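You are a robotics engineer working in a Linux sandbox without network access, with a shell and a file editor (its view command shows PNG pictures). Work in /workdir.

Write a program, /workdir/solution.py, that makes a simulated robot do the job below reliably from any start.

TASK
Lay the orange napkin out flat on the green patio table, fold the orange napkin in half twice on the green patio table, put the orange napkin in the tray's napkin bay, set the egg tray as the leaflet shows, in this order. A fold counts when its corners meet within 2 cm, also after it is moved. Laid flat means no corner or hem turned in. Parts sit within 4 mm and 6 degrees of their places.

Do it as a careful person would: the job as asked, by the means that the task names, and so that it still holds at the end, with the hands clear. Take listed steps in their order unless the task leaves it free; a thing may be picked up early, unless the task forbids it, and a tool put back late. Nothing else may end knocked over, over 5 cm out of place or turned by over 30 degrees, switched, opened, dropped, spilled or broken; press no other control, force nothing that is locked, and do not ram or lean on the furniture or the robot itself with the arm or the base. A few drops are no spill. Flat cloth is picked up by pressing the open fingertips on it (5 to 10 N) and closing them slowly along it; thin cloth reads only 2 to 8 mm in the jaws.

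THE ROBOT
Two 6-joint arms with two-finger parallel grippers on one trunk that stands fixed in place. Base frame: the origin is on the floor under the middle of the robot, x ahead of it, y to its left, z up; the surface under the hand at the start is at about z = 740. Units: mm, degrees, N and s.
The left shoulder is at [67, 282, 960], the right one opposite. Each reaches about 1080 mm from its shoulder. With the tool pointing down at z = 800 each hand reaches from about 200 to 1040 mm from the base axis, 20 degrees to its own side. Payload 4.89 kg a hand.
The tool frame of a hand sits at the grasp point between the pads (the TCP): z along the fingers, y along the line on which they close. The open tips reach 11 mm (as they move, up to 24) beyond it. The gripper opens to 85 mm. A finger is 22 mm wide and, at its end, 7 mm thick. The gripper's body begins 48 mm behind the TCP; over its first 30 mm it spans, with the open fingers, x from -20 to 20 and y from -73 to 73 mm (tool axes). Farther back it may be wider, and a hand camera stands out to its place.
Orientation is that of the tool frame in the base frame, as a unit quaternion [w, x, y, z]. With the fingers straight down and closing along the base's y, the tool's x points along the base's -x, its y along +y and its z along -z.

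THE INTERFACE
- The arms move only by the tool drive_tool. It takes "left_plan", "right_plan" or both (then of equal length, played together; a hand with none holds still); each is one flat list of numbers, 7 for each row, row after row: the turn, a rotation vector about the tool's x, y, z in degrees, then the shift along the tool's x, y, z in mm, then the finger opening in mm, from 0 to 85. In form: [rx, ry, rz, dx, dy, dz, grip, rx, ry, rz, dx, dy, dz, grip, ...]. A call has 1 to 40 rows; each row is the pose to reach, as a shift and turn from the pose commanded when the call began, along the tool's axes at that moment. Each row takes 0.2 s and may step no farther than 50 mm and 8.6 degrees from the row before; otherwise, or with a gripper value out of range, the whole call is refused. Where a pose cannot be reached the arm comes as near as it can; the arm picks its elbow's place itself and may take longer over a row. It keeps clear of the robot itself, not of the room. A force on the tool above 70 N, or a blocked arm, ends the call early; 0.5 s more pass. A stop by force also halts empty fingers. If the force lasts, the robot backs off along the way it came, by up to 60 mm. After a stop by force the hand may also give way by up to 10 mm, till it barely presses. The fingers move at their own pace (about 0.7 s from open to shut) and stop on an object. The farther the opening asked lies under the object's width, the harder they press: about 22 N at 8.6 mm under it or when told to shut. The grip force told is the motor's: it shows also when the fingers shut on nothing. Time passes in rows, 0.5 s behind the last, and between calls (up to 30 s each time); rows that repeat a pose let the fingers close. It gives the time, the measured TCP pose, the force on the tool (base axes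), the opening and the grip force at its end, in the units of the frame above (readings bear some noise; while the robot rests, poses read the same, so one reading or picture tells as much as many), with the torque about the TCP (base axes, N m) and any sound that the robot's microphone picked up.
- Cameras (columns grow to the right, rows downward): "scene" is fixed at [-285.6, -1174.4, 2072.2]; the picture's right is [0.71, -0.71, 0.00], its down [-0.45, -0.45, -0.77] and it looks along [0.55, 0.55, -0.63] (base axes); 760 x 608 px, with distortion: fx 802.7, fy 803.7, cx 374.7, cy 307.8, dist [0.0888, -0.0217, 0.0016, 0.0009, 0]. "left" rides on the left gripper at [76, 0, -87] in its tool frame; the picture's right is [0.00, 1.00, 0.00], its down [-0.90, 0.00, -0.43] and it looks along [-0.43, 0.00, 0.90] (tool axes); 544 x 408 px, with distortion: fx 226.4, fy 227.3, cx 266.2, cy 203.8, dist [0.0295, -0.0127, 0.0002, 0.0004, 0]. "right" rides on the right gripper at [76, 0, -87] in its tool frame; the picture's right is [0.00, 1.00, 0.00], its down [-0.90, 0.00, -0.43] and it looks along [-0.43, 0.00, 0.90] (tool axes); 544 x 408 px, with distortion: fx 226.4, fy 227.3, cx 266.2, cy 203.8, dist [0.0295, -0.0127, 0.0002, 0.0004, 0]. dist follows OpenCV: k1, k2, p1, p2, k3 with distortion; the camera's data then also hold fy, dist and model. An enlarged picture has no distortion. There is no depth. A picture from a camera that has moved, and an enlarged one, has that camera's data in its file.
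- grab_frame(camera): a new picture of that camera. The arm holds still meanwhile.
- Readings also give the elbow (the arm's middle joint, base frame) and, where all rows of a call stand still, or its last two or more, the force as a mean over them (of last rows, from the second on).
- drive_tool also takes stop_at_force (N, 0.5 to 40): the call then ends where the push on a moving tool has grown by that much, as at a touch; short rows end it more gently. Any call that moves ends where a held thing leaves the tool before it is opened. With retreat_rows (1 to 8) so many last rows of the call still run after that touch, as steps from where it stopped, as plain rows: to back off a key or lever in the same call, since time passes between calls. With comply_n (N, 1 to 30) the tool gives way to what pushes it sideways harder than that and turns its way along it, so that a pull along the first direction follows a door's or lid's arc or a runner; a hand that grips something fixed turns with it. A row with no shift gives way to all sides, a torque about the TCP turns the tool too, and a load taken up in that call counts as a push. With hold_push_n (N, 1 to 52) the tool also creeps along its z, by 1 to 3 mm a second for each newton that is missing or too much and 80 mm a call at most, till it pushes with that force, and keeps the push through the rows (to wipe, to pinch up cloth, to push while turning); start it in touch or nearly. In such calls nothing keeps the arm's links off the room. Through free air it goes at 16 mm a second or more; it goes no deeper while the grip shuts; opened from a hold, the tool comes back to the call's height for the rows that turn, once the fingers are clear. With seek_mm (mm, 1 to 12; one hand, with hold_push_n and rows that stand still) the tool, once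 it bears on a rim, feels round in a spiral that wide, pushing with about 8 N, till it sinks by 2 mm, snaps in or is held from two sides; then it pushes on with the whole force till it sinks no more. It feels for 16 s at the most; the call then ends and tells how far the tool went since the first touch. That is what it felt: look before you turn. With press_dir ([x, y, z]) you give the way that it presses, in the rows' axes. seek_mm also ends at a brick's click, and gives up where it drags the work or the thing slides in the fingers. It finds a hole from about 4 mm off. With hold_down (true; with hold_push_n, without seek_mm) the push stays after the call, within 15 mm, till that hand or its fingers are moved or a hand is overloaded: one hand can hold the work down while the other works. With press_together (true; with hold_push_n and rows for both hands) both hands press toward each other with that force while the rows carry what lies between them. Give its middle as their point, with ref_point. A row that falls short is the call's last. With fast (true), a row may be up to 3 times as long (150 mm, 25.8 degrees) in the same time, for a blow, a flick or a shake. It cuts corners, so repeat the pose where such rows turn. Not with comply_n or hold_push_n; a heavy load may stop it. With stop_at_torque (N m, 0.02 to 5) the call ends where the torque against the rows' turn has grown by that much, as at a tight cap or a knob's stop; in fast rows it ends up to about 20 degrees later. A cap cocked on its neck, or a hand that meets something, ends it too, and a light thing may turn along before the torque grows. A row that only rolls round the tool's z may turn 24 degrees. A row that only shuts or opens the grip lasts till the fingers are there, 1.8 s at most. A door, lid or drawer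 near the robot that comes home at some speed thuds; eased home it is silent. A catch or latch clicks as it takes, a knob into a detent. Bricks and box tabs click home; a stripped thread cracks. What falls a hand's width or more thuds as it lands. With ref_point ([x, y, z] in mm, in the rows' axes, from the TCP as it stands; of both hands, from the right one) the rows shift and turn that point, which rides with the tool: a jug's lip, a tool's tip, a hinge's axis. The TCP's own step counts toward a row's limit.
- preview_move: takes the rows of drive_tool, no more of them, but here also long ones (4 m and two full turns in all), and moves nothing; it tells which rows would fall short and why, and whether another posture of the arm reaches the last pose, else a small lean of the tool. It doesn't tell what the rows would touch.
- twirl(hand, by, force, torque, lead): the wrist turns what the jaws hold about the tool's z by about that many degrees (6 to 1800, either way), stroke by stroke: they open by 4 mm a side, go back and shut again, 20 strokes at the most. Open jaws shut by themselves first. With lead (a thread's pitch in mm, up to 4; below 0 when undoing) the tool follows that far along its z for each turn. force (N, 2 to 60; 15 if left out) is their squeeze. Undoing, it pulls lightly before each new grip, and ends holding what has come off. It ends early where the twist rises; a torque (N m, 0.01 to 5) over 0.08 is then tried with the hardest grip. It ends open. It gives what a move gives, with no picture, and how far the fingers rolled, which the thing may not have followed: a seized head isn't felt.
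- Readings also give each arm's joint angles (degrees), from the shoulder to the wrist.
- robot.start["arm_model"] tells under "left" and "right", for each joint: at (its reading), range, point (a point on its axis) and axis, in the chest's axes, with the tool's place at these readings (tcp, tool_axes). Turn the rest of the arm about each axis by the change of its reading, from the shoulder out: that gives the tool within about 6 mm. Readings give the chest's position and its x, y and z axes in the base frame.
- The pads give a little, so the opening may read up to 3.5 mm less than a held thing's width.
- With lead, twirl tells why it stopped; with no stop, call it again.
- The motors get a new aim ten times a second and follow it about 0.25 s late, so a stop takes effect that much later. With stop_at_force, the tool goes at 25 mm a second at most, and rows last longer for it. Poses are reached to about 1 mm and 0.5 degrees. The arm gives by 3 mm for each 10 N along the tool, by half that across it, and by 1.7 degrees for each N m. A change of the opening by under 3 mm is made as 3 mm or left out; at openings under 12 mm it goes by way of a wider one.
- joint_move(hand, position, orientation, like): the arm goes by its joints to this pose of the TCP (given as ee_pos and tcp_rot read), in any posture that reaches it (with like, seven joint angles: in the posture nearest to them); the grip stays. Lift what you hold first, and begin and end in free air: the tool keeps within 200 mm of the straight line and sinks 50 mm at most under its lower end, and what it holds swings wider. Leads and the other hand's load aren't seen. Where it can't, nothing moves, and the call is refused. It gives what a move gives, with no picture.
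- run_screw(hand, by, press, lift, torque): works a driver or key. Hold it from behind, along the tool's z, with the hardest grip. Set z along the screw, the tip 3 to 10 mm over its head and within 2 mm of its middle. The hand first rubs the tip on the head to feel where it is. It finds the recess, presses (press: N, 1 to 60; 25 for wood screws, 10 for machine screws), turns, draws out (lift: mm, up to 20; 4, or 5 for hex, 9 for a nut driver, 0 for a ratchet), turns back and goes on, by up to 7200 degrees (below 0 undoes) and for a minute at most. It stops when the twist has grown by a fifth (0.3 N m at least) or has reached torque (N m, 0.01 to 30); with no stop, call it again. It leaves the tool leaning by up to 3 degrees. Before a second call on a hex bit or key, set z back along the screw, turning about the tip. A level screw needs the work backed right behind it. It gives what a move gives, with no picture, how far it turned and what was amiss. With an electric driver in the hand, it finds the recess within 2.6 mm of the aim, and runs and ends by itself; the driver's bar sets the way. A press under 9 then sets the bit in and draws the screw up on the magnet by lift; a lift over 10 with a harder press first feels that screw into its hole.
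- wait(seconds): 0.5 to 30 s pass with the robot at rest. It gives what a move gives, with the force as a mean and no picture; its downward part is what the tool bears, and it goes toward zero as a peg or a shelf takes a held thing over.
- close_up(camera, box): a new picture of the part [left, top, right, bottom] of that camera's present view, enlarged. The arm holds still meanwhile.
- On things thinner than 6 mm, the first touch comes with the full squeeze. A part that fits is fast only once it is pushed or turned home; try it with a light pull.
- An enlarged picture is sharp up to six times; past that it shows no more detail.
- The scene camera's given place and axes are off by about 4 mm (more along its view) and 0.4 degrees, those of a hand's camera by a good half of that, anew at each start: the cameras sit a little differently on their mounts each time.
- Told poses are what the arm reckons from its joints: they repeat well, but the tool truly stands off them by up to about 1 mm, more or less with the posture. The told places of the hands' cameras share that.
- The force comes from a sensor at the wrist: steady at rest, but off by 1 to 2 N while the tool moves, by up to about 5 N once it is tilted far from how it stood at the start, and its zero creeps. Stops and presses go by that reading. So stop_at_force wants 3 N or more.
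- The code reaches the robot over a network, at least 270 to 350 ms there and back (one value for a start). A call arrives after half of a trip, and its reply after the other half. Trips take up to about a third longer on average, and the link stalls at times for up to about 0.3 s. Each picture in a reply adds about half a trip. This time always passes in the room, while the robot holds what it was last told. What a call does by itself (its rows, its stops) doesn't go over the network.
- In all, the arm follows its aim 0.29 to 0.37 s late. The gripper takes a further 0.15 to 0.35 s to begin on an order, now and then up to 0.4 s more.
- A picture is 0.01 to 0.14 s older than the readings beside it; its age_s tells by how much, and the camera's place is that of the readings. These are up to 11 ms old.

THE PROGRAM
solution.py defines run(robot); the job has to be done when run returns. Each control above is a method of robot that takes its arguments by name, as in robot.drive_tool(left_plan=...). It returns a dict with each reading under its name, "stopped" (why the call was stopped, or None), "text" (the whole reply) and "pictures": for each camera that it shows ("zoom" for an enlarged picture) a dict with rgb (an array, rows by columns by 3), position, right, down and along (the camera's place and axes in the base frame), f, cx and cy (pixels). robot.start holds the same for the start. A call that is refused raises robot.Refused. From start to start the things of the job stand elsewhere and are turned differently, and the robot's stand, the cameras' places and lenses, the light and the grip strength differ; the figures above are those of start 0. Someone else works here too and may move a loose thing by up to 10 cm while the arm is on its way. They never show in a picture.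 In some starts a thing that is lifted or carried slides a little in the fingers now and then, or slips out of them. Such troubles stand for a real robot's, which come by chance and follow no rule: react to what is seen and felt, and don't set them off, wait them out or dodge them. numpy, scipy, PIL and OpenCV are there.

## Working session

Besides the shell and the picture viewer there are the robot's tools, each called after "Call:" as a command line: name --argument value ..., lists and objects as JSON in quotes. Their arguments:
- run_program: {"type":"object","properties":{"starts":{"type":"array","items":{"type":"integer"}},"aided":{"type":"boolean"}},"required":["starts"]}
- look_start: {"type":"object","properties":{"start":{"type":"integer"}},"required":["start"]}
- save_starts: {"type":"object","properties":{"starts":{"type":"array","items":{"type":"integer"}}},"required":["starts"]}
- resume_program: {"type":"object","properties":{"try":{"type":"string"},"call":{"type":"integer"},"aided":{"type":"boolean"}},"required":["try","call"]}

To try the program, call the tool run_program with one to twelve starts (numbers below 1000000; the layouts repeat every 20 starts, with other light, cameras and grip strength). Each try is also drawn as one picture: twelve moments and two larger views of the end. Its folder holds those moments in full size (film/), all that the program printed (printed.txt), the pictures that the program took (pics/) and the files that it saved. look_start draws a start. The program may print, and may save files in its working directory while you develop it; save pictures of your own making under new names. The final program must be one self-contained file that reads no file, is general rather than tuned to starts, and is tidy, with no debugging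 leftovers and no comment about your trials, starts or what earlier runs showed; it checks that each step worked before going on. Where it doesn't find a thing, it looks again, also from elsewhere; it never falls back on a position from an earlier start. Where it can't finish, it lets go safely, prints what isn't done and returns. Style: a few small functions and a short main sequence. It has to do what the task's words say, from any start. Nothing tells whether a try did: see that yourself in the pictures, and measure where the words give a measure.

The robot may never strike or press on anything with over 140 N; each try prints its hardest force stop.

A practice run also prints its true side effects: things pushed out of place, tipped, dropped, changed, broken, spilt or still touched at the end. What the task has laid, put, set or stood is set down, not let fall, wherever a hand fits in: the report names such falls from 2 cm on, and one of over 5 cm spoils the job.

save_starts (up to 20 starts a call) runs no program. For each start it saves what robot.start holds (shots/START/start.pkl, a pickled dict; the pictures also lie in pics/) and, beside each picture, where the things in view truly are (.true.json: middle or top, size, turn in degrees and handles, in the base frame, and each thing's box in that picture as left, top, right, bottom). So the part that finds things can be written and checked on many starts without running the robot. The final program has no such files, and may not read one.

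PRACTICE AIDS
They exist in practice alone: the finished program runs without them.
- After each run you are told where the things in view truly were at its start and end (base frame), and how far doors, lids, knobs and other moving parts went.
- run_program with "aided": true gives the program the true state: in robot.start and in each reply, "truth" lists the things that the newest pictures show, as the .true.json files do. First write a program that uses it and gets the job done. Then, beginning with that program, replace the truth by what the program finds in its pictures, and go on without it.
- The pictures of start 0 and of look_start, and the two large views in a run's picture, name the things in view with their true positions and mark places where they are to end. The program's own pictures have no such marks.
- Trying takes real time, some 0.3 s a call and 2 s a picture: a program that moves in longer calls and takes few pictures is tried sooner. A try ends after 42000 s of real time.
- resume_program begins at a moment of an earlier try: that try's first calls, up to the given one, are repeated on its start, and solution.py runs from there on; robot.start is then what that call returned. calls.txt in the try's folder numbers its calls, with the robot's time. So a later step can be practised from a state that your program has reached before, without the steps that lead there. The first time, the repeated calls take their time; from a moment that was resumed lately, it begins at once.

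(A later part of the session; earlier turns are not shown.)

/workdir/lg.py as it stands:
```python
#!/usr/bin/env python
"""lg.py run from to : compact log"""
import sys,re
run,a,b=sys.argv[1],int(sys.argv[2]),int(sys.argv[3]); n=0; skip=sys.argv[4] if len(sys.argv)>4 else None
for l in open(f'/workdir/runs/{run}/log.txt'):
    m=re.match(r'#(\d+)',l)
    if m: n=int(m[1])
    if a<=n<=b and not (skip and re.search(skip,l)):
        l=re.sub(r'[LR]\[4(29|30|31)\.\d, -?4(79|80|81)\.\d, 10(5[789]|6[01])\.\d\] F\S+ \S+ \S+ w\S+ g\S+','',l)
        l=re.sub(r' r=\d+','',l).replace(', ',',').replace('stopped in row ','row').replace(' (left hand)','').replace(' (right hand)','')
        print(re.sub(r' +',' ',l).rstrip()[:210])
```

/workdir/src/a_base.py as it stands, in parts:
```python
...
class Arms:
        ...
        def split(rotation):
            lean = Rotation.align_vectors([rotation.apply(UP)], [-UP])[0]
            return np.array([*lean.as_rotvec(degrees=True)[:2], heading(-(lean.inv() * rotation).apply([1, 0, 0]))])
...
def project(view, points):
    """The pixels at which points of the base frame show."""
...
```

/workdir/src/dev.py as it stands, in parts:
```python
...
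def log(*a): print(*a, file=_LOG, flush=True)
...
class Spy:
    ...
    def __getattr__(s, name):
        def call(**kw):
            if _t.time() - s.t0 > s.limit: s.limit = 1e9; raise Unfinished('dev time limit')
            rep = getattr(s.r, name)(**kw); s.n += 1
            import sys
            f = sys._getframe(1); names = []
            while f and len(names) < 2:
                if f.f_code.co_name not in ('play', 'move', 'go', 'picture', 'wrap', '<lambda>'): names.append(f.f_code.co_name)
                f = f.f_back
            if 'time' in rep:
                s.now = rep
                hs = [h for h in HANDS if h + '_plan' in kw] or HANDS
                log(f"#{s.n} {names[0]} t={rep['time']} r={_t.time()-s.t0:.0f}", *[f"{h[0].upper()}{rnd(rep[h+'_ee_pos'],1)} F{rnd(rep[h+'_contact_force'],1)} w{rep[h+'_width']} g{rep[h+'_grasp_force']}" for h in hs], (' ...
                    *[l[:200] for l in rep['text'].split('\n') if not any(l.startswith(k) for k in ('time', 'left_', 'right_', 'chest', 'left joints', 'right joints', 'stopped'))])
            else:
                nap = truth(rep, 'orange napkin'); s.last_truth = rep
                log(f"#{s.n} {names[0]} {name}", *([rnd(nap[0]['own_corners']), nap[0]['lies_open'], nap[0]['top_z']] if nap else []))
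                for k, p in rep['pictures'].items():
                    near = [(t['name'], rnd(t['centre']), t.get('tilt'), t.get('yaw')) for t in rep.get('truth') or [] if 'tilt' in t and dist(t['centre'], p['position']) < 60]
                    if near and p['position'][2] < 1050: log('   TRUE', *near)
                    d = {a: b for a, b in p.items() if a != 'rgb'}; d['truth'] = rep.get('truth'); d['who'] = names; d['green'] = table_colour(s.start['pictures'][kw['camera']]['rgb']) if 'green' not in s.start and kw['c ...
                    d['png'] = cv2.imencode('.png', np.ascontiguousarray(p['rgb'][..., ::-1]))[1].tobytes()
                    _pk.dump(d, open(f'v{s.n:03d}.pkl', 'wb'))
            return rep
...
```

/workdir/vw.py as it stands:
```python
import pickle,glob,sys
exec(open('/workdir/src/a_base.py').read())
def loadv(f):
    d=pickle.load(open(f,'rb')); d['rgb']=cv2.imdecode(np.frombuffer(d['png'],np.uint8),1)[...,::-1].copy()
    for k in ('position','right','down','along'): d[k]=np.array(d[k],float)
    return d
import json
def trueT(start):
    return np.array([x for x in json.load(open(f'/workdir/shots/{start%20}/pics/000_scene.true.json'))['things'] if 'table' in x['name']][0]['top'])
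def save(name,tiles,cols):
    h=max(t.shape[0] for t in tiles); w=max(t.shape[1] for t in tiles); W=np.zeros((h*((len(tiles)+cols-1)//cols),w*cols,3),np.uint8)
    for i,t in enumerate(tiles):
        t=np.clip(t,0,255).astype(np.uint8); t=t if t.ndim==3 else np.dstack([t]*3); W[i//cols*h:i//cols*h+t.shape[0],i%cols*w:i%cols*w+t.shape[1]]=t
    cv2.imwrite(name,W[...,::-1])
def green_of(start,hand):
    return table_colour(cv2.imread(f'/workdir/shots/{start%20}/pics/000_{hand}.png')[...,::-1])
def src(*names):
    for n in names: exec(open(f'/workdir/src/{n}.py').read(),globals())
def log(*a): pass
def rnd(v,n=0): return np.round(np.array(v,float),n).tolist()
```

```bash
cd /workdir
cat > nap.py <<'EOF'
#!/usr/bin/env python
import sys,re,ast,numpy as np,itertools
for run in sys.argv[1:]:
    print('==',run); last=None; steps=[]
    for l in open(f'/workdir/runs/{run}/log.txt'):
        m=re.match(r'#(\d+) (\S+)',l)
        if not m: continue
        if m[2] in ('turn_over','carry_to_bay','smooth_corners','second_fold','lay_across','slip_off') and ' t=' in l and (not steps or steps[-1]!=m[2]): steps.append(m[2])
        k=re.search(r'(\[\[.*\]\]) (\S+) (\S+)',l)
        if k and ('turn_over' in steps or 'carry_to_bay' in steps):
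            c=np.array(ast.literal_eval(k[1]),float)
            d=sorted(np.linalg.norm(a-b) for a,b in itertools.combinations(c,2))
            kind='carry' if 'carry_to_bay' in steps else 'fold2' if 'second_fold' in steps else 'fold1'
            print(' ',m[1],kind,m[2],k[1].replace(' ',''),k[2],k[3],'pairs',[round(x) for x in d[:2]] if kind=='fold1' else round(d[-1]))
        if k and m[2] in('see_napkin','see_bay'): steps=[]
EOF
chmod +x nap.py; ./nap.py 017_start{3,11,6,5,8,4,7,15,9,14,17}
```

```text
== 017_start3
  153 fold1 SNAP [[468,190,749],[463,-124,741],[462,-125,756],[464,186,756]] 0.5 757.0 pairs [9, 15]
  159 fold1 see_napkin [[461,190,745],[463,-124,741],[455,-123,741],[458,187,746]] 0.51 753.0 pairs [4, 8]
  171 fold2 SNAP [[548,-14,753],[467,-120,741],[460,-119,741],[458,-116,755]] 0.25 771.0 pairs 138
  177 fold2 see_napkin [[548,-16,752],[467,-120,741],[459,-119,741],[456,-125,758]] 0.27 772.0 pairs 143
  183 carry SNAP [[512,407,819],[596,407,812],[567,434,820],[546,435,813]] 0.09 964.0 pairs 84
  185 carry SNAP [[654,432,750],[656,420,747],[664,446,747],[655,445,764]] 0.23 783.0 pairs 30
  191 carry see_bay [[653,432,750],[656,420,747],[663,446,747],[655,446,764]] 0.24 775.0 pairs 31
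== 017_start11
  146 fold1 SNAP [[371,219,742],[378,-94,744],[377,-92,757],[378,214,753]] 0.49 758.0 pairs [13, 14]
  152 fold1 see_napkin [[370,219,741],[378,-94,741],[372,-92,741],[370,216,748]] 0.5 753.0 pairs [6, 8]
  164 fold2 SNAP [[440,14,761],[381,-91,742],[372,-86,742],[373,-94,765]] 0.25 775.0 pairs 127
  170 fold2 see_napkin [[445,16,765],[381,-91,741],[372,-87,741],[376,-110,744]] 0.27 774.0 pairs 145
  176 carry SNAP [[459,471,812],[490,450,807],[488,456,812],[459,472,793]] 0.08 956.0 pairs 41
  178 carry SNAP [[550,474,747],[594,444,749],[561,460,747],[537,473,751]] 0.23 781.0 pairs 64
  184 carry see_bay [[550,474,747],[593,444,749],[561,460,747],[537,473,751]] 0.23 781.0 pairs 63
== 017_start6
  126 fold1 SNAP [[548,82,750],[549,70,741],[553,-244,741],[545,-217,758]] 0.5 758.0 pairs [15, 33]
  132 fold1 see_napkin [[543,79,742],[550,70,741],[553,-244,741],[531,-224,741]] 0.51 753.0 pairs [11, 30]
  144 fold2 SNAP [[534,-232,755],[686,-101,761],[555,-238,741],[533,-222,741]] 0.27 770.0 pairs 201
  150 fold2 see_napkin [[530,-253,752],[686,-104,762],[555,-238,741],[532,-222,741]] 0.29 770.0 pairs 216
  226 fold1 SNAP [[551,50,750],[551,-241,746],[540,-251,741],[543,60,742]] 0.49 757.0 pairs [15, 16]
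  232 fold1 see_napkin [[536,55,749],[544,-239,742],[535,-250,746],[543,61,741]] 0.5 754.0 pairs [12, 15]
  244 fold2 SNAP [[526,-256,764],[554,-235,741],[541,-249,741],[546,-249,758]] 0.26 774.0 pairs 42
  250 fold2 see_napkin [[523,-270,741],[552,-236,741],[541,-250,741],[540,-257,750]] 0.28 760.0 pairs 45
== 017_start5
  87 fold1 SNAP [[461,-123,756],[464,-118,741],[462,196,741],[466,176,759]] 0.47 759.0 pairs [16, 27]
  93 fold1 see_napkin [[450,-119,741],[464,-118,741],[462,196,741],[455,181,743]] 0.49 754.0 pairs [14, 17]
  105 fold2 SNAP [[452,-113,743],[467,-113,740],[470,-95,750],[450,-107,746]] 0.24 776.0 pairs 26
  111 fold2 see_napkin [[451,-114,741],[466,-113,741],[454,-123,764],[443,-118,753]] 0.27 764.0 pairs 28
  118 carry SNAP [[802,414,765],[766,428,762],[815,453,1003],[815,455,1002]] 0.1 1016.0 pairs 247
  120 carry SNAP [[783,393,747],[716,392,747],[624,277,768],[624,279,767]] 0.23 790.0 pairs 198
  126 carry see_bay [[783,393,748],[717,393,747],[610,279,756],[624,277,752]] 0.24 790.0 pairs 207
== 017_start8
  98 fold1 SNAP [[462,-32,748],[464,-28,742],[457,285,741],[456,270,766]] 0.48 766.0 pairs [7, 29]
  104 fold1 see_napkin [[455,-32,741],[464,-28,742],[458,285,741],[445,272,741]] 0.51 754.0 pairs [10, 18]
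  116 fold2 SNAP [[454,-25,741],[464,-21,742],[469,-20,755],[444,-29,760]] 0.25 780.0 pairs 28
  122 fold2 see_napkin [[454,-25,741],[464,-22,741],[522,-108,758],[498,-122,744]] 0.33 769.0 pairs 109
  248 fold1 SNAP [[460,-39,750],[474,267,742],[466,270,752],[470,-45,759]] 0.47 760.0 pairs [13, 15]
  254 fold1 see_napkin [[456,-41,747],[473,267,742],[455,270,742],[463,-38,745]] 0.5 756.0 pairs [8, 18]
  270 fold2 survey [[461,-38,746],[459,-52,746],[436,-57,745],[461,-27,742]] 0.27 763.0 pairs 39
  272 fold2 look_down [[461,-38,746],[459,-52,746],[436,-57,745],[461,-27,742]] 0.27 763.0 pairs 39
  279 fold2 look_down [[461,-38,746],[459,-52,746],[436,-57,745],[461,-27,742]] 0.27 763.0 pairs 39
  281 fold2 look_down [[461,-38,746],[459,-52,746],[436,-57,745],[461,-27,742]] 0.27 763.0 pairs 39
  290 fold2 look_down [[461,-38,746],[459,-52,746],[436,-57,745],[461,-27,742]] 0.27 763.0 pairs 39
  292 fold2 look_down [[461,-38,746],[459,-52,746],[436,-57,745],[461,-27,742]] 0.27 763.0 pairs 39
  302 fold2 look_down [[461,-38,746],[459,-52,746],[436,-57,745],[461,-27,742]] 0.27 763.0 pairs 39
  304 fold2 look_down [[461,-38,746],[459,-52,746],[436,-57,745],[461,-27,742]] 0.27 763.0 pairs 39
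  313 fold2 look_down [[461,-38,746],[459,-52,746],[436,-57,745],[461,-27,742]] 0.27 763.0 pairs 39
  315 fold2 look_down [[461,-38,746],[459,-52,746],[436,-57,745],[461,-27,742]] 0.27 763.0 pairs 39
  325 fold2 look_down [[461,-38,746],[459,-52,746],[436,-57,745],[461,-27,742]] 0.27 763.0 pairs 39
  327 fold2 look_down [[461,-38,746],[459,-52,746],[436,-57,745],[461,-27,742]] 0.27 763.0 pairs 39
  336 fold2 look_down [[461,-38,746],[459,-52,746],[436,-57,745],[461,-27,742]] 0.27 763.0 pairs 39
  338 fold2 look_down [[461,-38,746],[459,-52,746],[436,-57,745],[461,-27,742]] 0.27 763.0 pairs 39
  348 fold2 see_lean [[461,-38,746],[459,-52,746],[436,-57,745],[461,-27,742]] 0.27 763.0 pairs 39
  350 fold2 see_lean [[461,-38,746],[459,-52,746],[436,-57,745],[461,-27,742]] 0.27 763.0 pairs 39
  352 fold2 look_down [[461,-38,746],[459,-52,746],[436,-57,745],[461,-27,742]] 0.27 763.0 pairs 39
  361 fold2 look_down [[461,-38,746],[459,-52,746],[436,-57,745],[461,-27,742]] 0.27 763.0 pairs 39
  363 fold2 look_down [[461,-38,746],[459,-52,746],[436,-57,745],[461,-27,742]] 0.27 763.0 pairs 39
  373 fold2 see_lean [[461,-38,746],[459,-52,746],[436,-57,745],[461,-27,742]] 0.27 763.0 pairs 39
  375 fold2 see_lean [[461,-38,746],[459,-52,746],[436,-57,745],[461,-27,742]] 0.27 763.0 pairs 39
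  377 fold2 look_down [[461,-38,746],[459,-52,746],[436,-57,745],[461,-27,742]] 0.27 763.0 pairs 39
  386 fold2 look_down [[461,-38,746],[459,-52,746],[436,-57,745],[461,-27,742]] 0.27 763.0 pairs 39
  388 fold2 look_down [[461,-38,746],[459,-52,746],[436,-57,745],[461,-27,742]] 0.27 763.0 pairs 39
  398 fold2 look_down [[461,-38,746],[459,-52,746],[436,-57,745],[461,-27,742]] 0.27 763.0 pairs 39
  400 fold2 look_down [[461,-38,746],[459,-52,746],[436,-57,745],[461,-27,742]] 0.27 763.0 pairs 39
  409 fold2 look_down [[461,-38,746],[459,-52,746],[436,-57,745],[461,-27,742]] 0.27 763.0 pairs 39
  411 fold2 survey [[461,-38,746],[459,-52,746],[436,-57,745],[461,-27,742]] 0.27 763.0 pairs 39
  413 fold2 look_down [[461,-38,746],[459,-52,746],[436,-57,745],[461,-27,742]] 0.27 763.0 pairs 39
  415 fold2 look_down [[461,-38,746],[459,-52,746],[436,-57,745],[461,-27,742]] 0.27 763.0 pairs 39
  425 fold2 look_down [[461,-38,746],[459,-52,746],[436,-57,745],[461,-27,742]] 0.27 763.0 pairs 39
  427 fold2 look_down [[461,-38,746],[459,-52,746],[436,-57,745],[461,-27,742]] 0.27 763.0 pairs 39
  436 fold2 look_down [[461,-38,746],[459,-52,746],[436,-57,745],[461,-27,742]] 0.27 763.0 pairs 39
  438 fold2 look_down [[461,-38,746],[459,-52,746],[436,-57,745],[461,-27,742]] 0.27 763.0 pairs 39
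  448 fold2 look_down [[461,-38,746],[459,-52,746],[436,-57,745],[461,-27,742]] 0.27 763.0 pairs 39
  450 fold2 look_down [[461,-38,746],[459,-52,746],[436,-57,745],[461,-27,742]] 0.27 763.0 pairs 39
  452 fold2 look_down [[461,-38,746],[459,-52,746],[436,-57,745],[461,-27,742]] 0.27 763.0 pairs 39
  462 fold2 look_down [[461,-38,746],[459,-52,746],[436,-57,745],[461,-27,742]] 0.27 763.0 pairs 39
  465 fold2 run [[461,-38,746],[459,-52,746],[436,-57,745],[461,-27,742]] 0.27 763.0 pairs 39
== 017_start4
  157 fold1 SNAP [[481,241,741],[502,242,758],[509,-67,752],[521,-68,741]] 0.48 762.0 pairs [16, 27]
  163 fold1 see_napkin [[480,242,741],[487,243,748],[505,-68,741],[521,-68,741]] 0.49 753.0 pairs [10, 16]
  175 fold2 SNAP [[511,-55,750],[516,-67,767],[507,-66,741],[523,-66,741]] 0.24 770.0 pairs 28
  181 fold2 see_napkin [[498,-67,751],[511,-83,741],[506,-66,741],[522,-66,741]] 0.27 758.0 pairs 26
== 017_start7
  117 fold1 see_napkin [[576,102,741],[494,249,745],[553,114,745],[705,134,757]] 0.32 787.0 pairs [26, 134]
== 017_start15
  142 fold1 SNAP [[471,-180,752],[466,136,754],[463,137,741],[467,-177,741]] 0.49 757.0 pairs [12, 13]
  148 fold1 see_napkin [[466,-179,741],[462,135,741],[463,137,741],[467,-177,741]] 0.49 752.0 pairs [2, 2]
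  160 fold2 SNAP [[468,-173,741],[465,-167,749],[579,-59,748],[471,-173,741]] 0.24 777.0 pairs 159
  166 fold2 see_napkin [[468,-173,741],[461,-166,751],[578,-59,748],[471,-173,741]] 0.26 770.0 pairs 159
  226 fold1 SNAP [[504,157,741],[512,156,749],[476,-152,755],[477,-149,743]] 0.48 758.0 pairs [11, 12]
  232 fold1 see_napkin [[501,157,741],[501,157,753],[472,-152,748],[478,-150,746]] 0.49 755.0 pairs [7, 12]
  244 fold2 SNAP [[590,-45,759],[470,-146,761],[475,-152,740],[481,-150,741]] 0.24 772.0 pairs 158
  250 fold2 see_napkin [[588,-50,758],[461,-173,747],[474,-152,743],[481,-150,743]] 0.28 772.0 pairs 177
  256 carry SNAP [[848,372,851],[795,265,906],[837,254,768],[810,253,770]] 0.14 952.0 pairs 149
  258 carry SNAP [[727,338,773],[637,266,747],[780,253,755],[777,275,754]] 0.25 796.0 pairs 144
  264 carry see_bay [[726,340,772],[637,265,747],[780,253,755],[777,275,754]] 0.25 795.0 pairs 144
== 017_start9
  173 fold1 SNAP [[511,255,741],[518,242,748],[510,-63,755],[516,-59,741]] 0.49 758.0 pairs [16, 16]
  179 fold1 see_napkin [[511,254,741],[515,238,754],[500,-60,741],[514,-58,741]] 0.5 754.0 pairs [14, 21]
  191 fold2 SNAP [[511,-48,750],[514,-54,756],[503,-55,741],[517,-53,740]] 0.24 774.0 pairs 19
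  197 fold2 see_napkin [[506,-69,757],[507,-65,741],[500,-57,741],[515,-54,741]] 0.27 771.0 pairs 24
  203 carry SNAP [[547,286,824],[568,285,824],[573,296,820],[583,313,818]] 0.1 1003.0 pairs 45
  205 carry SNAP [[653,374,763],[651,371,747],[659,386,747],[670,387,747]] 0.23 786.0 pairs 27
  211 carry see_bay [[653,374,763],[651,371,747],[659,386,747],[670,387,747]] 0.24 771.0 pairs 27
== 017_start14
  121 fold1 SNAP [[518,-126,749],[511,-116,741],[521,194,740],[505,188,755]] 0.48 757.0 pairs [15, 23]
  127 fold1 see_napkin [[508,-123,744],[512,-117,741],[515,193,741],[495,184,750]] 0.49 754.0 pairs [8, 24]
  139 fold2 SNAP [[503,-120,741],[512,-115,741],[624,18,754],[503,-117,757]] 0.25 770.0 pairs 184
  145 fold2 see_napkin [[502,-123,741],[513,-116,741],[627,16,750],[499,-121,747]] 0.26 771.0 pairs 188
  151 carry SNAP [[604,260,798],[605,260,811],[582,242,820],[595,259,802]] 0.09 992.0 pairs 36
  153 carry SNAP [[669,297,747],[679,311,747],[684,298,753],[673,296,753]] 0.23 779.0 pairs 17
  159 carry see_bay [[669,297,747],[679,311,747],[683,298,754],[672,296,754]] 0.23 775.0 pairs 18
== 017_start17
  129 fold1 SNAP [[460,262,759],[464,270,741],[463,-40,741],[464,-29,760]] 0.48 760.0 pairs [20, 22]
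  135 fold1 see_napkin [[456,269,741],[465,270,741],[463,-40,741],[456,-31,741]] 0.5 754.0 pairs [9, 11]
  147 fold2 SNAP [[464,-32,750],[576,75,775],[467,-37,741],[460,-28,741]] 0.25 776.0 pairs 160
  153 fold2 see_napkin [[456,-44,752],[575,76,775],[467,-37,741],[459,-29,741]] 0.26 775.0 pairs 171
  159 carry SNAP [[521,303,845],[576,313,1001],[547,367,819],[532,353,837]] 0.1 1010.0 pairs 192
  161 carry SNAP [[652,392,754],[753,523,798],[615,429,747],[625,435,750]] 0.21 798.0 pairs 175
  167 carry see_bay [[653,393,754],[754,531,784],[616,428,747],[624,434,750]] 0.23 786.0 pairs 176
```

```bash
cd /workdir && for p in "3 159 177" "11 152 170" "5 93 111" "9 179 197" "14 127 145"; do set -- $p; echo "== $1"; ./lg.py 017_start$1 $2 $3 "let_go|release|see_napkin t=" | cut -c1-170; done
```

```text
== 3
#159 see_napkin close_up [[461,190,745],[463,-124,741],[455,-123,741],[458,187,746]] 0.51 753.0
 sheet [161,323] area 0.503 gap 6 blunt 5 turn -1 [[455,-129],[458,191],[613,-131],[615,192]]
#160 second_fold t=460.1
#161 pinch t=463.5 L[472.7,182.5,800.7] F[0.4,-0.1,-0.2] w39.1 g0.0
#162 pinch t=466.8 L[473.7,181.7,763.0] F[-0.1,0.1,1.4] w39.1 g0.1 STOP row11: touch
#163 pinch t=469.8 L[474.7,166.0,764.8] F[-0.4,2.3,7.3] w8.5 g22.6
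#164 pinch t=471.5 L[474.2,165.7,764.8] F[-0.3,0.4,4.7] w8.5 g22.3
#165 second_fold t=473.5 L[463.4,164.2,770.0] F[-0.4,-0.2,-0.3] w8.5 g21.8
#166 pinch t=478.4 R[598.9,184.0,799.6] F[0.3,0.0,-0.3] w38.9 g0.0
#167 pinch t=481.7 R[599.2,183.1,763.6] F[-0.2,0.0,0.8] w38.9 g0.5 STOP row11: touch
#168 pinch t=484.6 R[599.8,166.9,765.1] F[0.3,2.2,7.4] w5.3 g3.0
#169 pinch t=486.2 R[599.8,166.9,765.1] F[0.2,2.3,7.3] w5.3 g3.7
#170 turn_over t=492.9 L[459.9,-131.0,770.5] F[-0.5,0.5,0.6] w8.5 g22.7 R[596.4,-135.0,769.0] F[-2.2,-0.4,1.8] w2.8 g32.4
#171 SNAP grab_frame [[548,-14,753],[467,-120,741],[460,-119,741],[458,-116,755]] 0.25 771.0
#172 slip_off t=495.1 L[460.1,-130.8,769.9] F[-0.5,0.8,0.6] w14.5 g0.1 R[596.3,-134.9,769.0] F[-2.0,-0.7,1.1] w13.6 g0.0
#173 slip_off t=497.6 L[447.4,-147.6,877.0] F[-0.3,0.1,-0.1] w14.5 g0.1 R[596.1,-152.9,878.2] F[-1.7,-0.6,0.4] w13.6 g0.0
#176 bring t=507.3 L[670.1,28.9,1163.7] F[-0.5,0.1,-0.3] w85.1 g0.0
#177 see_napkin close_up [[548,-16,752],[467,-120,741],[459,-119,741],[456,-125,758]] 0.27 772.0
 sheet [167,174] area 0.272 gap 22 blunt 22 turn -2 [[447,-145],[453,24],[614,-154],[619,19]]
== 11
#152 see_napkin close_up [[370,219,741],[378,-94,741],[372,-92,741],[370,216,748]] 0.5 753.0
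 sheet [161,325] area 0.506 gap 8 blunt 7 turn 1 [[372,-95],[366,228],[529,-94],[524,230]]
#153 second_fold t=435.7
#154 pinch t=439.1 L[382.8,221.5,801.1] F[-0.4,0.2,1.2] w38.8 g0.1
#155 pinch t=442.3 L[382.6,219.6,764.0] F[-0.5,0.0,2.0] w39.3 g0.4 STOP row11: touch
#156 pinch t=445.1 L[382.1,201.7,766.5] F[1.0,-0.6,3.2] w1.5 g36.5
#157 pinch t=446.7 L[382.4,201.6,765.8] F[-1.9,2.4,19.7] w1.5 g36.7
#158 second_fold t=448.6 L[372.4,200.7,770.3] F[0.3,0.0,0.8] w1.5 g37.0
#159 pinch t=453.7 R[507.7,220.7,799.2] F[-0.6,0.3,-0.4] w38.8 g0.1
#160 pinch t=457.1 R[508.9,220.7,763.5] F[0.0,0.2,1.1] w38.8 g0.2 STOP row11: touch
#161 pinch t=459.8 R[508.9,204.3,765.0] F[-0.2,1.8,6.5] w2.0 g36.2
#162 pinch t=461.4 R[508.9,204.3,765.0] F[-0.3,1.8,6.7] w2.0 g36.6
#163 turn_over t=468.2 L[378.1,-96.6,770.6] F[-0.8,0.2,1.5] w1.5 g36.9 R[513.2,-98.4,769.5] F[0.1,1.2,1.5] w2.0 g36.7
#164 SNAP grab_frame [[440,14,761],[381,-91,742],[372,-86,742],[373,-94,765]] 0.25 775.0
#165 slip_off t=471.2 L[378.9,-97.5,770.5] F[-1.1,0.1,1.5] w13.6 g0.0 R[513.2,-98.4,769.6] F[-0.3,0.9,1.3] w13.9 g0.0
#166 slip_off t=473.6 L[366.5,-114.5,877.0] F[-0.7,-0.3,1.0] w13.6 g0.1 R[513.5,-116.3,878.7] F[0.1,0.8,0.8] w13.9 g0.0
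#169 bring t=483.3 L[601.4,59.5,1161.6] F[-0.3,-0.3,0.0] w85.2 g0.0
#170 see_napkin close_up [[445,16,765],[381,-91,741],[372,-87,741],[376,-110,744]] 0.27 774.0
 sheet [164,170] area 0.267 gap 15 blunt 12 turn 1 [[372,-113],[368,55],[532,-111],[532,59]]
== 5
#93 see_napkin close_up [[450,-119,741],[464,-118,741],[462,196,741],[455,181,743]] 0.49 754.0
 sheet [161,328] area 0.492 gap 11 blunt 7 turn -1 [[452,-120],[455,197],[608,-127],[608,201]]
#94 second_fold t=244.1
#95 pinch t=247.5 L[472.4,190.3,800.7] F[0.4,-0.1,0.6] w39.2 g0.1
#96 pinch t=250.8 L[472.0,187.9,763.8] F[0.5,-0.4,2.1] w39.2 g0.1 STOP row11: touch
#97 pinch t=253.6 L[470.9,170.5,765.5] F[0.6,1.6,6.5] w2.2 g34.0
#98 pinch t=255.2 L[470.9,170.5,765.5] F[0.9,1.6,6.7] w2.2 g33.5
#99 second_fold t=257.2 L[459.5,169.4,770.8] F[-0.8,-1.3,4.0] w2.2 g33.4
#100 pinch t=262.0 R[592.5,193.0,800.4] F[0.7,-0.1,0.3] w39.2 g0.0
#101 pinch t=265.3 R[592.5,193.2,763.1] F[0.8,-0.1,1.7] w39.2 g0.8 STOP row11: touch
#102 pinch t=268.1 R[591.8,175.5,765.0] F[0.2,2.3,7.6] w1.4 g34.2
#103 pinch t=269.8 R[591.8,175.4,765.0] F[0.2,2.7,7.4] w1.4 g33.8
#104 turn_over t=276.8 L[457.4,-122.7,770.0] F[-1.6,0.0,1.2] w2.2 g33.6 R[594.1,-129.6,770.4] F[0.3,-1.0,0.9] w1.4 g33.5
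#105 SNAP grab_frame [[452,-113,743],[467,-113,740],[470,-95,750],[450,-107,746]] 0.24 776.0
#106 slip_off t=279.3 L[457.8,-122.7,770.2] F[-1.5,-0.3,0.9] w14.0 g0.1 R[594.1,-129.5,770.4] F[0.5,-1.3,0.5] w14.4 g0.0
#107 slip_off t=281.7 L[445.2,-139.1,876.8] F[-1.7,-0.2,-0.3] w14.0 g0.1 R[593.3,-147.0,879.4] F[-0.4,-1.6,-0.2] w14.4 g0.2
#110 bring t=291.9 L[671.2,31.6,1162.6] F[0.3,0.1,-0.1] w85.3 g0.1
#111 see_napkin close_up [[451,-114,741],[466,-113,741],[454,-123,764],[443,-118,753]] 0.27 764.0
 sheet [169,175] area 0.27 gap 17 blunt 16 turn -4 [[439,-139],[453,30],[608,-149],[614,20]]
== 9
#179 see_napkin close_up [[511,254,741],[515,238,754],[500,-60,741],[514,-58,741]] 0.5 754.0
 sheet [159,328] area 0.497 gap 13 blunt 9 turn 0 [[501,-63],[501,258],[660,-65],[657,263]]
#180 second_fold t=516.2
#181 pinch t=519.6 L[517.7,248.7,798.7] F[-0.1,0.1,0.1] w38.9 g0.1
#182 pinch t=522.8 L[518.2,248.7,764.0] F[0.1,0.1,1.5] w38.9 g0.1 STOP row11: touch
#183 pinch t=525.6 L[517.6,231.8,765.6] F[0.4,1.5,5.8] w8.8 g15.8
#184 pinch t=527.2 L[517.6,231.8,765.6] F[0.2,1.7,5.9] w8.8 g15.2
#185 second_fold t=529.3 L[505.9,230.6,770.3] F[1.2,-1.0,0.6] w2.3 g35.1
#186 pinch t=534.5 R[640.9,254.2,799.9] F[0.0,-0.5,-0.2] w39.3 g0.0
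#187 pinch t=537.8 R[641.6,253.5,763.1] F[-0.6,-1.0,0.6] w39.3 g0.7 STOP row11: touch
#188 pinch t=540.6 R[641.5,237.5,764.8] F[-0.7,1.5,7.6] w5.2 g4.7
#189 pinch t=542.1 R[641.5,237.5,764.8] F[-0.4,1.7,7.4] w5.2 g4.4
#190 turn_over t=549.0 L[507.0,-65.4,770.1] F[-0.2,1.2,0.1] w2.3 g35.0 R[644.1,-67.2,769.1] F[0.2,-2.0,0.7] w1.7 g34.7
#191 SNAP grab_frame [[511,-48,750],[514,-54,756],[503,-55,741],[517,-53,740]] 0.24 774.0
#192 slip_off t=551.2 L[507.0,-65.3,770.1] F[0.3,0.9,-1.1] w14.5 g0.0 R[644.2,-67.2,769.2] F[0.4,-1.4,0.5] w13.7 g0.0
#193 slip_off t=553.6 L[494.8,-82.1,876.4] F[-0.1,1.0,-1.4] w14.5 g0.1 R[644.7,-85.8,878.2] F[0.2,-1.6,0.2] w13.7 g0.0
#196 bring t=563.0 L[718.3,73.5,1161.8] F[0.2,0.0,-0.2] w85.3 g0.1
#197 see_napkin close_up [[506,-69,757],[507,-65,741],[500,-57,741],[515,-54,741]] 0.27 771.0
 sheet [174,170] area 0.269 gap 18 blunt 18 turn 0 [[487,-81],[497,89],[661,-79],[658,84]]
== 14
#127 see_napkin close_up [[508,-123,744],[512,-117,741],[515,193,741],[495,184,750]] 0.49 754.0
 sheet [165,327] area 0.498 gap 17 blunt 9 turn 0 [[502,-124],[491,199],[656,-125],[656,202]]
#128 second_fold t=332.0
#129 pinch t=335.4 L[506.2,191.8,800.3] F[-0.4,0.1,-0.2] w38.8 g0.2
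#130 pinch t=338.6 L[506.5,190.9,763.6] F[0.0,0.5,1.3] w39.2 g0.2 STOP row11: touch
#131 pinch t=342.0 L[507.3,172.9,765.5] F[0.1,2.7,7.4] w1.8 g21.2
#132 pinch t=343.6 L[507.3,172.9,765.5] F[0.1,2.7,6.8] w1.8 g21.2
#133 second_fold t=346.5 L[495.0,170.7,769.1] F[0.5,-0.5,-1.6] w1.8 g20.8
#134 pinch t=351.5 R[639.0,193.9,799.8] F[0.5,0.2,-0.5] w38.5 g0.0
#135 pinch t=354.6 R[639.7,193.3,763.4] F[0.4,-0.2,0.7] w38.8 g0.5 STOP row11: touch
#136 pinch t=357.4 R[640.6,177.0,765.1] F[0.4,2.7,7.0] w2.1 g21.1
#137 pinch t=359.0 R[640.1,176.3,765.0] F[0.8,2.2,6.0] w2.1 g20.8
#138 turn_over t=365.8 L[507.7,-125.6,770.8] F[-0.8,2.1,-1.6] w1.8 g21.7 R[639.8,-128.0,769.6] F[0.4,-1.9,0.1] w1.8 g20.7
#139 SNAP grab_frame [[503,-120,741],[512,-115,741],[624,18,754],[503,-117,757]] 0.25 770.0
#140 slip_off t=367.9 L[507.8,-125.6,770.9] F[-0.7,1.8,-1.4] w13.6 g0.0 R[639.9,-128.0,769.7] F[0.4,-1.6,0.0] w13.6 g0.1
#141 slip_off t=370.3 L[496.2,-142.8,877.0] F[-0.7,2.3,-1.8] w13.6 g0.1 R[639.8,-145.7,878.2] F[-0.1,-1.3,-0.9] w13.6 g0.1
#144 bring t=379.8 L[706.6,38.5,1164.3] F[-1.2,0.0,-0.9] w84.7 g0.1
#145 see_napkin close_up [[502,-123,741],[513,-116,741],[627,16,750],[499,-121,747]] 0.26 771.0
 sheet [164,166] area 0.26 gap 9 blunt 8 turn -3 [[493,-128],[503,38],[656,-137],[667,24]]
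```

```bash
cd /workdir && cat > sheets.py <<'EOF'
#!/usr/bin/env python
"""sheets.py out cols  run:call ... : top-down maps of napkin views with true corners"""
exec(open('/workdir/vw.py').read()); src('b_site','c_cloth')
tiles=[]
for a in sys.argv[3:]:
    run,n=a.split(':'); d=loadv(f'/workdir/runs/{run}/v{int(n):03d}.pkl')
    nap=[t for t in d['truth'] if t['name']=='orange napkin'][0]; c=np.array(nap['own_corners']); m=np.array(nap['centre'][:2]) if 'centre' in nap else c[:,:2].mean(0)
    half=130 if nap['lies_open']<0.4 else 190; cell=half/190
    xy=np.stack(np.meshgrid(m[0]+half-cell*np.arange(380),m[1]+half-cell*np.arange(380),indexing='ij'),-1)
    px=project(d,np.dstack([xy,np.full((380,380),745.)])).astype(np.float32)
    im=cv2.remap(d['rgb'],px,None,cv2.INTER_CUBIC)
    for i,p in enumerate(c):
        q=d['position']+(p-d['position'])*(745-d['position'][2])/(p[2]-d['position'][2])
        u=(int((m[1]+half-q[1])/cell),int((m[0]+half-q[0])/cell)); cv2.circle(im,u,3,(0,0,255),-1); cv2.putText(im,str(i),(u[0]+3,u[1]-3),0,.4,(0,0,255),1)
    cv2.putText(im,a.replace('_start','/'),(3,14),0,.5,(255,255,255),1); tiles.append(im)
save(sys.argv[1],tiles,int(sys.argv[2]))
EOF
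chmod +x sheets.py; ./sheets.py v/a.png 4 017_start{3:159,3:177,11:152,11:170,5:93,5:111,9:179,9:197,14:127,14:145,17:135,17:153}
```

```text
(no output)
```

View /workdir/v/a.png

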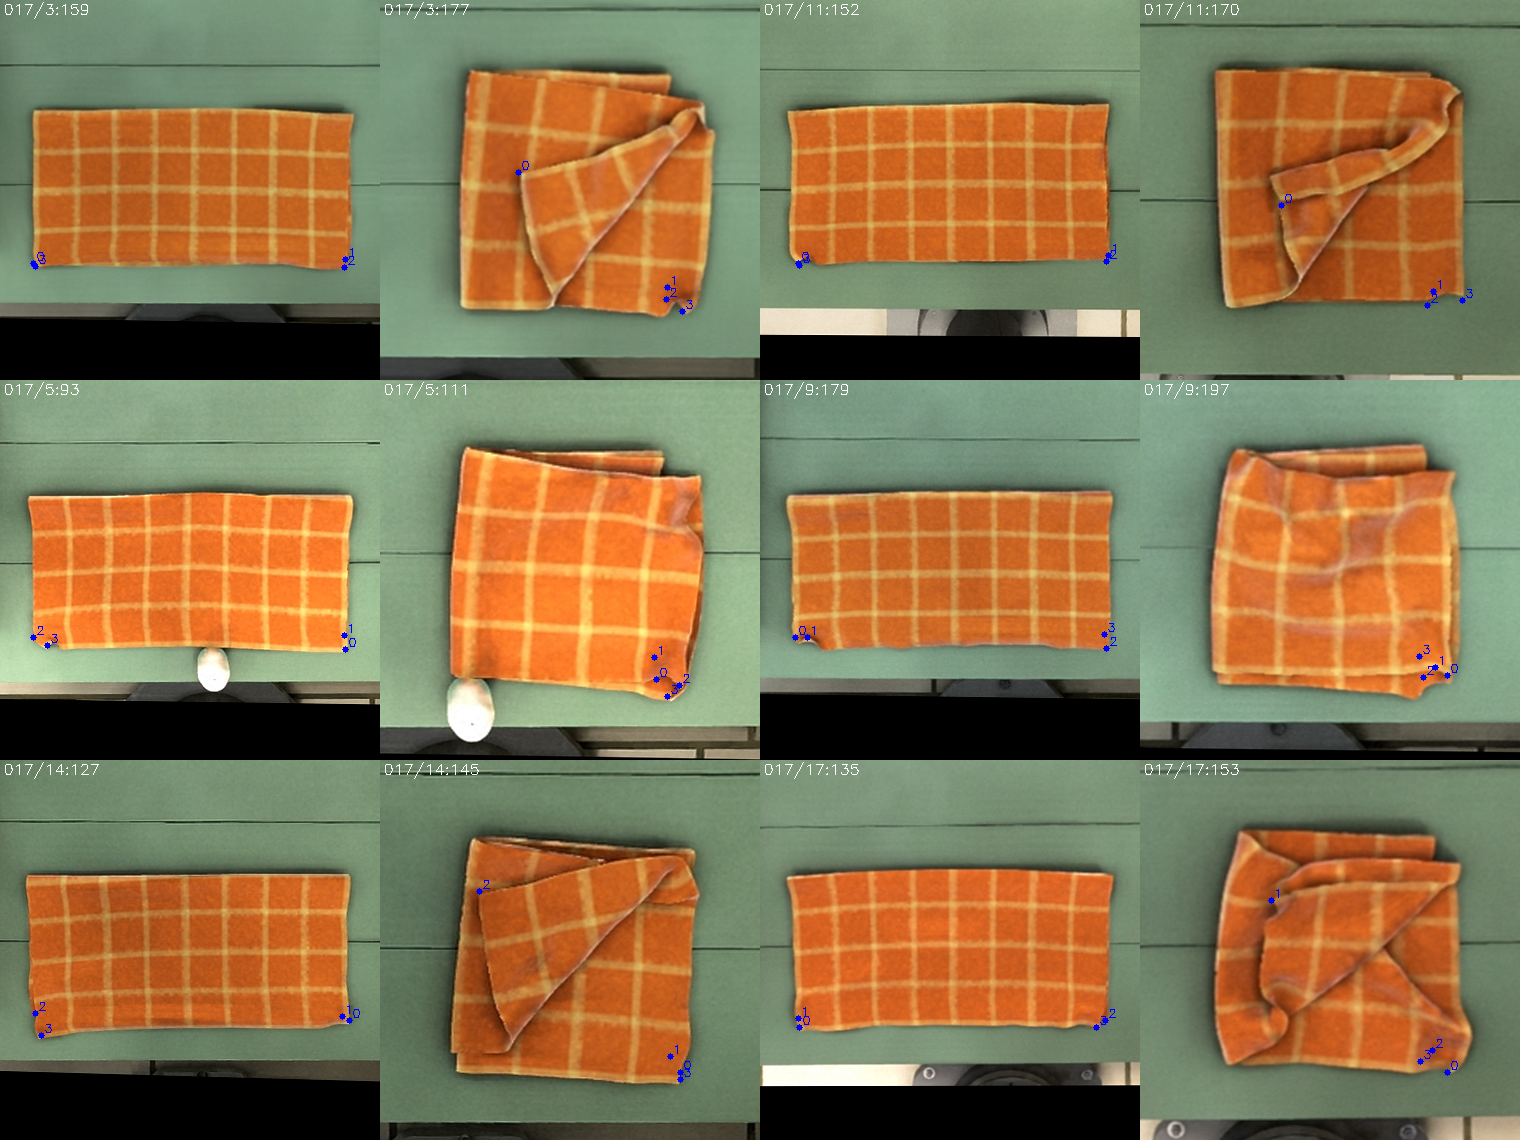

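```bash
cd /workdir; ls *.py
```

```text
e1.py
e10.py
e11.py
e12.py
e2.py
e3.py
e4.py
e5.py
e6.py
e7.py
e8.py
e9.py
ed.py
fake.py
kin.py
lg.py
lib0.py
m.py
nap.py
sheets.py
solution.py
t1.py
t2.py
t3.py
t4.py
t5.py
t6.py
t7.py
undef.py
vw.py
xlib.py
xlib2.py
```

```bash
cd /workdir && ./lg.py 015_start19 0 200 "let_go|release|see_napkin t=" | cut -c1-170 | head -70
```

```text
#1 __init__ grab_frame [[401,-137,744],[394,-138,741],[399,178,741],[398,167,745]] 0.51 754.0
#2 __init__ grab_frame [[401,-137,744],[394,-138,741],[399,178,741],[398,167,745]] 0.51 754.0
#3 __init__ grab_frame [[401,-137,744],[394,-138,741],[399,178,741],[398,167,745]] 0.51 754.0
#4 run t=157.0 R[469.4,-185.1,770.2] F[0.5,-0.5,-0.1] w70.4 M[0.07,0.08]
#5 run t=159.5 R[469.3,-185.2,770.4] F[0.1,-0.3,-0.3] w44.5 M[0.05,0.03]
#6 run t=164.4 R[470.5,-500.0,772.5] F[-2.3,0.3,7.8] w43.9 M[0.08,0.16]
#7 run t=166.8 R[470.6,-500.1,772.5] F[0.0,0.2,0.2] w70.4 M[-0.02,0.0]
#8 lift t=168.2 R[470.2,-500.0,859.1] F[0.3,-0.6,-0.6] w70.4 M[0.08,0.02]
#10 see_napkin close_up [[401,-137,744],[394,-138,741],[399,178,741],[398,167,745]] 0.51 754.0
area 0.457 [(392,-134,89),(548,-24,123),(537,167,120),(533,184,103),(393,182,101),(393,157,113),(392,145,62),(392,137,124),(392,105,130),(391,98,106)] rect [[387,-139],[5
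[159,325] 0.8744291798939599 16.117573423789633 {(-1,-1): [387,-135],(-1,1): [392,185],(1,-1): [546,-141],(1,1): [538,184]}
#11 second_fold t=176.9 R[429.3,-479.2,1058.5] F[0.3,0.2,-0.1] w85.1 M[-0.03,0.05]
#12 pinch t=181.6 L[402.9,-126.1,774.9] F[-0.3,-0.5,0.4] w39.6 M[0.05,-0.06]
#13 pinch t=183.7 L[404.2,-125.7,763.8] F[-0.1,-0.4,1.6] w39.6 M[0.08,-0.03] STOP row5: touch
#14 pinch t=186.5 L[405.5,-109.4,765.3] F[-0.8,-3.2,11.8] w6.5 M[0.01,-0.11]
#15 tipshot close_up [[410,-111,753],[398,-111,740],[397,175,741],[396,163,745]] 0.48 763.0
#16 second_fold t=189.1 L[393.3,-105.6,767.4] F[-0.7,-0.9,0.9] w2.0 M[0.11,-0.07]
#17 pinch t=192.6 R[528.4,-132.1,776.2] F[-0.1,0.1,0.2] w38.9 M[0.0,-0.02]
#18 pinch t=194.6 R[529.0,-131.9,764.0] F[0.8,-0.2,0.9] w38.9 M[0.03,0.1] STOP row5: touch
#19 pinch t=197.5 R[530.6,-114.7,765.2] F[-0.4,-3.4,12.1] w4.9 M[0.06,0.01]
#20 tipshot close_up [[403,-106,761],[421,-121,741],[402,174,741],[401,163,745]] 0.46 773.0
#21 turn_over t=203.8 L[397.8,156.6,817.9] F[-0.6,-3.1,0.5] w2.0 M[0.34,-0.04] R[520.7,163.8,810.8] F[0.5,1.0,0.4] w2.3 M[-0.02,0.05] left hand out of reach,approached as
#22 DEBUG grab_frame [[408,151,813],[427,127,801],[402,174,741],[401,163,744]] 0.24 826.0
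#23 slip_off t=206.2 L[397.7,156.4,818.0] F[-0.7,-3.1,0.6] w14.0 M[0.33,-0.06] R[520.8,163.9,810.2] F[0.5,1.0,0.7] w14.4 M[-0.02,0.07]
#24 slip_off t=207.4 L[397.7,156.4,817.9] F[-0.4,-3.2,0.6] w14.0 M[0.33,-0.02] R[520.9,172.9,819.9] F[0.8,0.7,0.2] w14.4 M[-0.03,0.11] left hand out of reach,approached a
fold2 True
#25 run t=209.3 L[397.7,156.5,818.0] F[-0.6,-3.2,0.3] w20.9 M[0.31,-0.06] left hand out of reach,approached as far as the arm can: row 1 (row 1: the arm would meet the ro
#26 run t=213.7 R[432.2,-479.6,1061.5] F[-0.2,0.3,-0.2] w85.1 M[-0.03,-0.02]
#28 see_napkin close_up [[383,187,745],[404,162,768],[401,174,741],[401,164,742]] 0.27 774.0
#30 see_napkin close_up [[383,187,745],[404,162,768],[401,174,741],[401,164,742]] 0.27 774.0
area 0.265 [(384,188,114),(385,102,101),(385,67,103),(391,33,102),(555,38,90),(556,173,90),(526,188,121),(406,198,77)] rect [[378,32],[557,28],[561,194],[382,199]]
[179,166] 0.8832289472098102 21.865621016478396 {(-1,-1): [384,32],(-1,1): [382,199],(1,-1): [556,33],(1,1): [561,187]}
#31 side_look t=223.7 L[352.4,241.1,870.8] F[-0.6,-1.9,0.1] w85.1 M[0.24,-0.09] R[430.3,-479.9,1059.4] F[0.4,-0.1,-0.3] w85.1 M[0.03,0.06] left hand out of reach,approach
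#32 side_look grab_frame [[383,187,745],[404,162,768],[401,174,741],[401,164,742]] 0.27 774.0
#33 pinch t=227.6 L[391.2,181.0,780.6] F[0.0,-0.6,0.3] w42.8 M[0.07,-0.03]
#34 pinch t=229.9 L[391.9,181.2,763.3] F[0.1,-0.4,0.6] w42.8 M[0.04,-0.05] STOP row6: touch
#35 pinch t=231.7 L[396.5,180.9,765.6] F[-0.9,-0.7,3.7] w8.5 M[-0.01,-0.08] STOP row5: the force on the tool passed its limit at 85 N (the readings are from stops so far:
#36 tipshot close_up [[394,190,753],[409,165,758],[397,174,740],[397,164,741]] 0.27 776.0
#37 carry_to_bay t=238.7 L[717.2,233.4,1007.8] F[-0.2,-0.8,0.2] w0.0 M[0.1,-0.07] stops so far: 1,the hardest at 85 N
carry False
#38 run t=242.3 L[710.1,307.5,977.9] F[-0.2,-0.7,0.2] w84.8 M[0.1,-0.06] stops so far: 1,the hardest at 85 N
#39 run close_up [[380,187,750],[389,168,769],[395,174,741],[395,163,742]] 0.28 776.0
#40 DEBUG grab_frame [[380,187,750],[389,168,769],[395,174,741],[395,163,742]] 0.28 776.0
```

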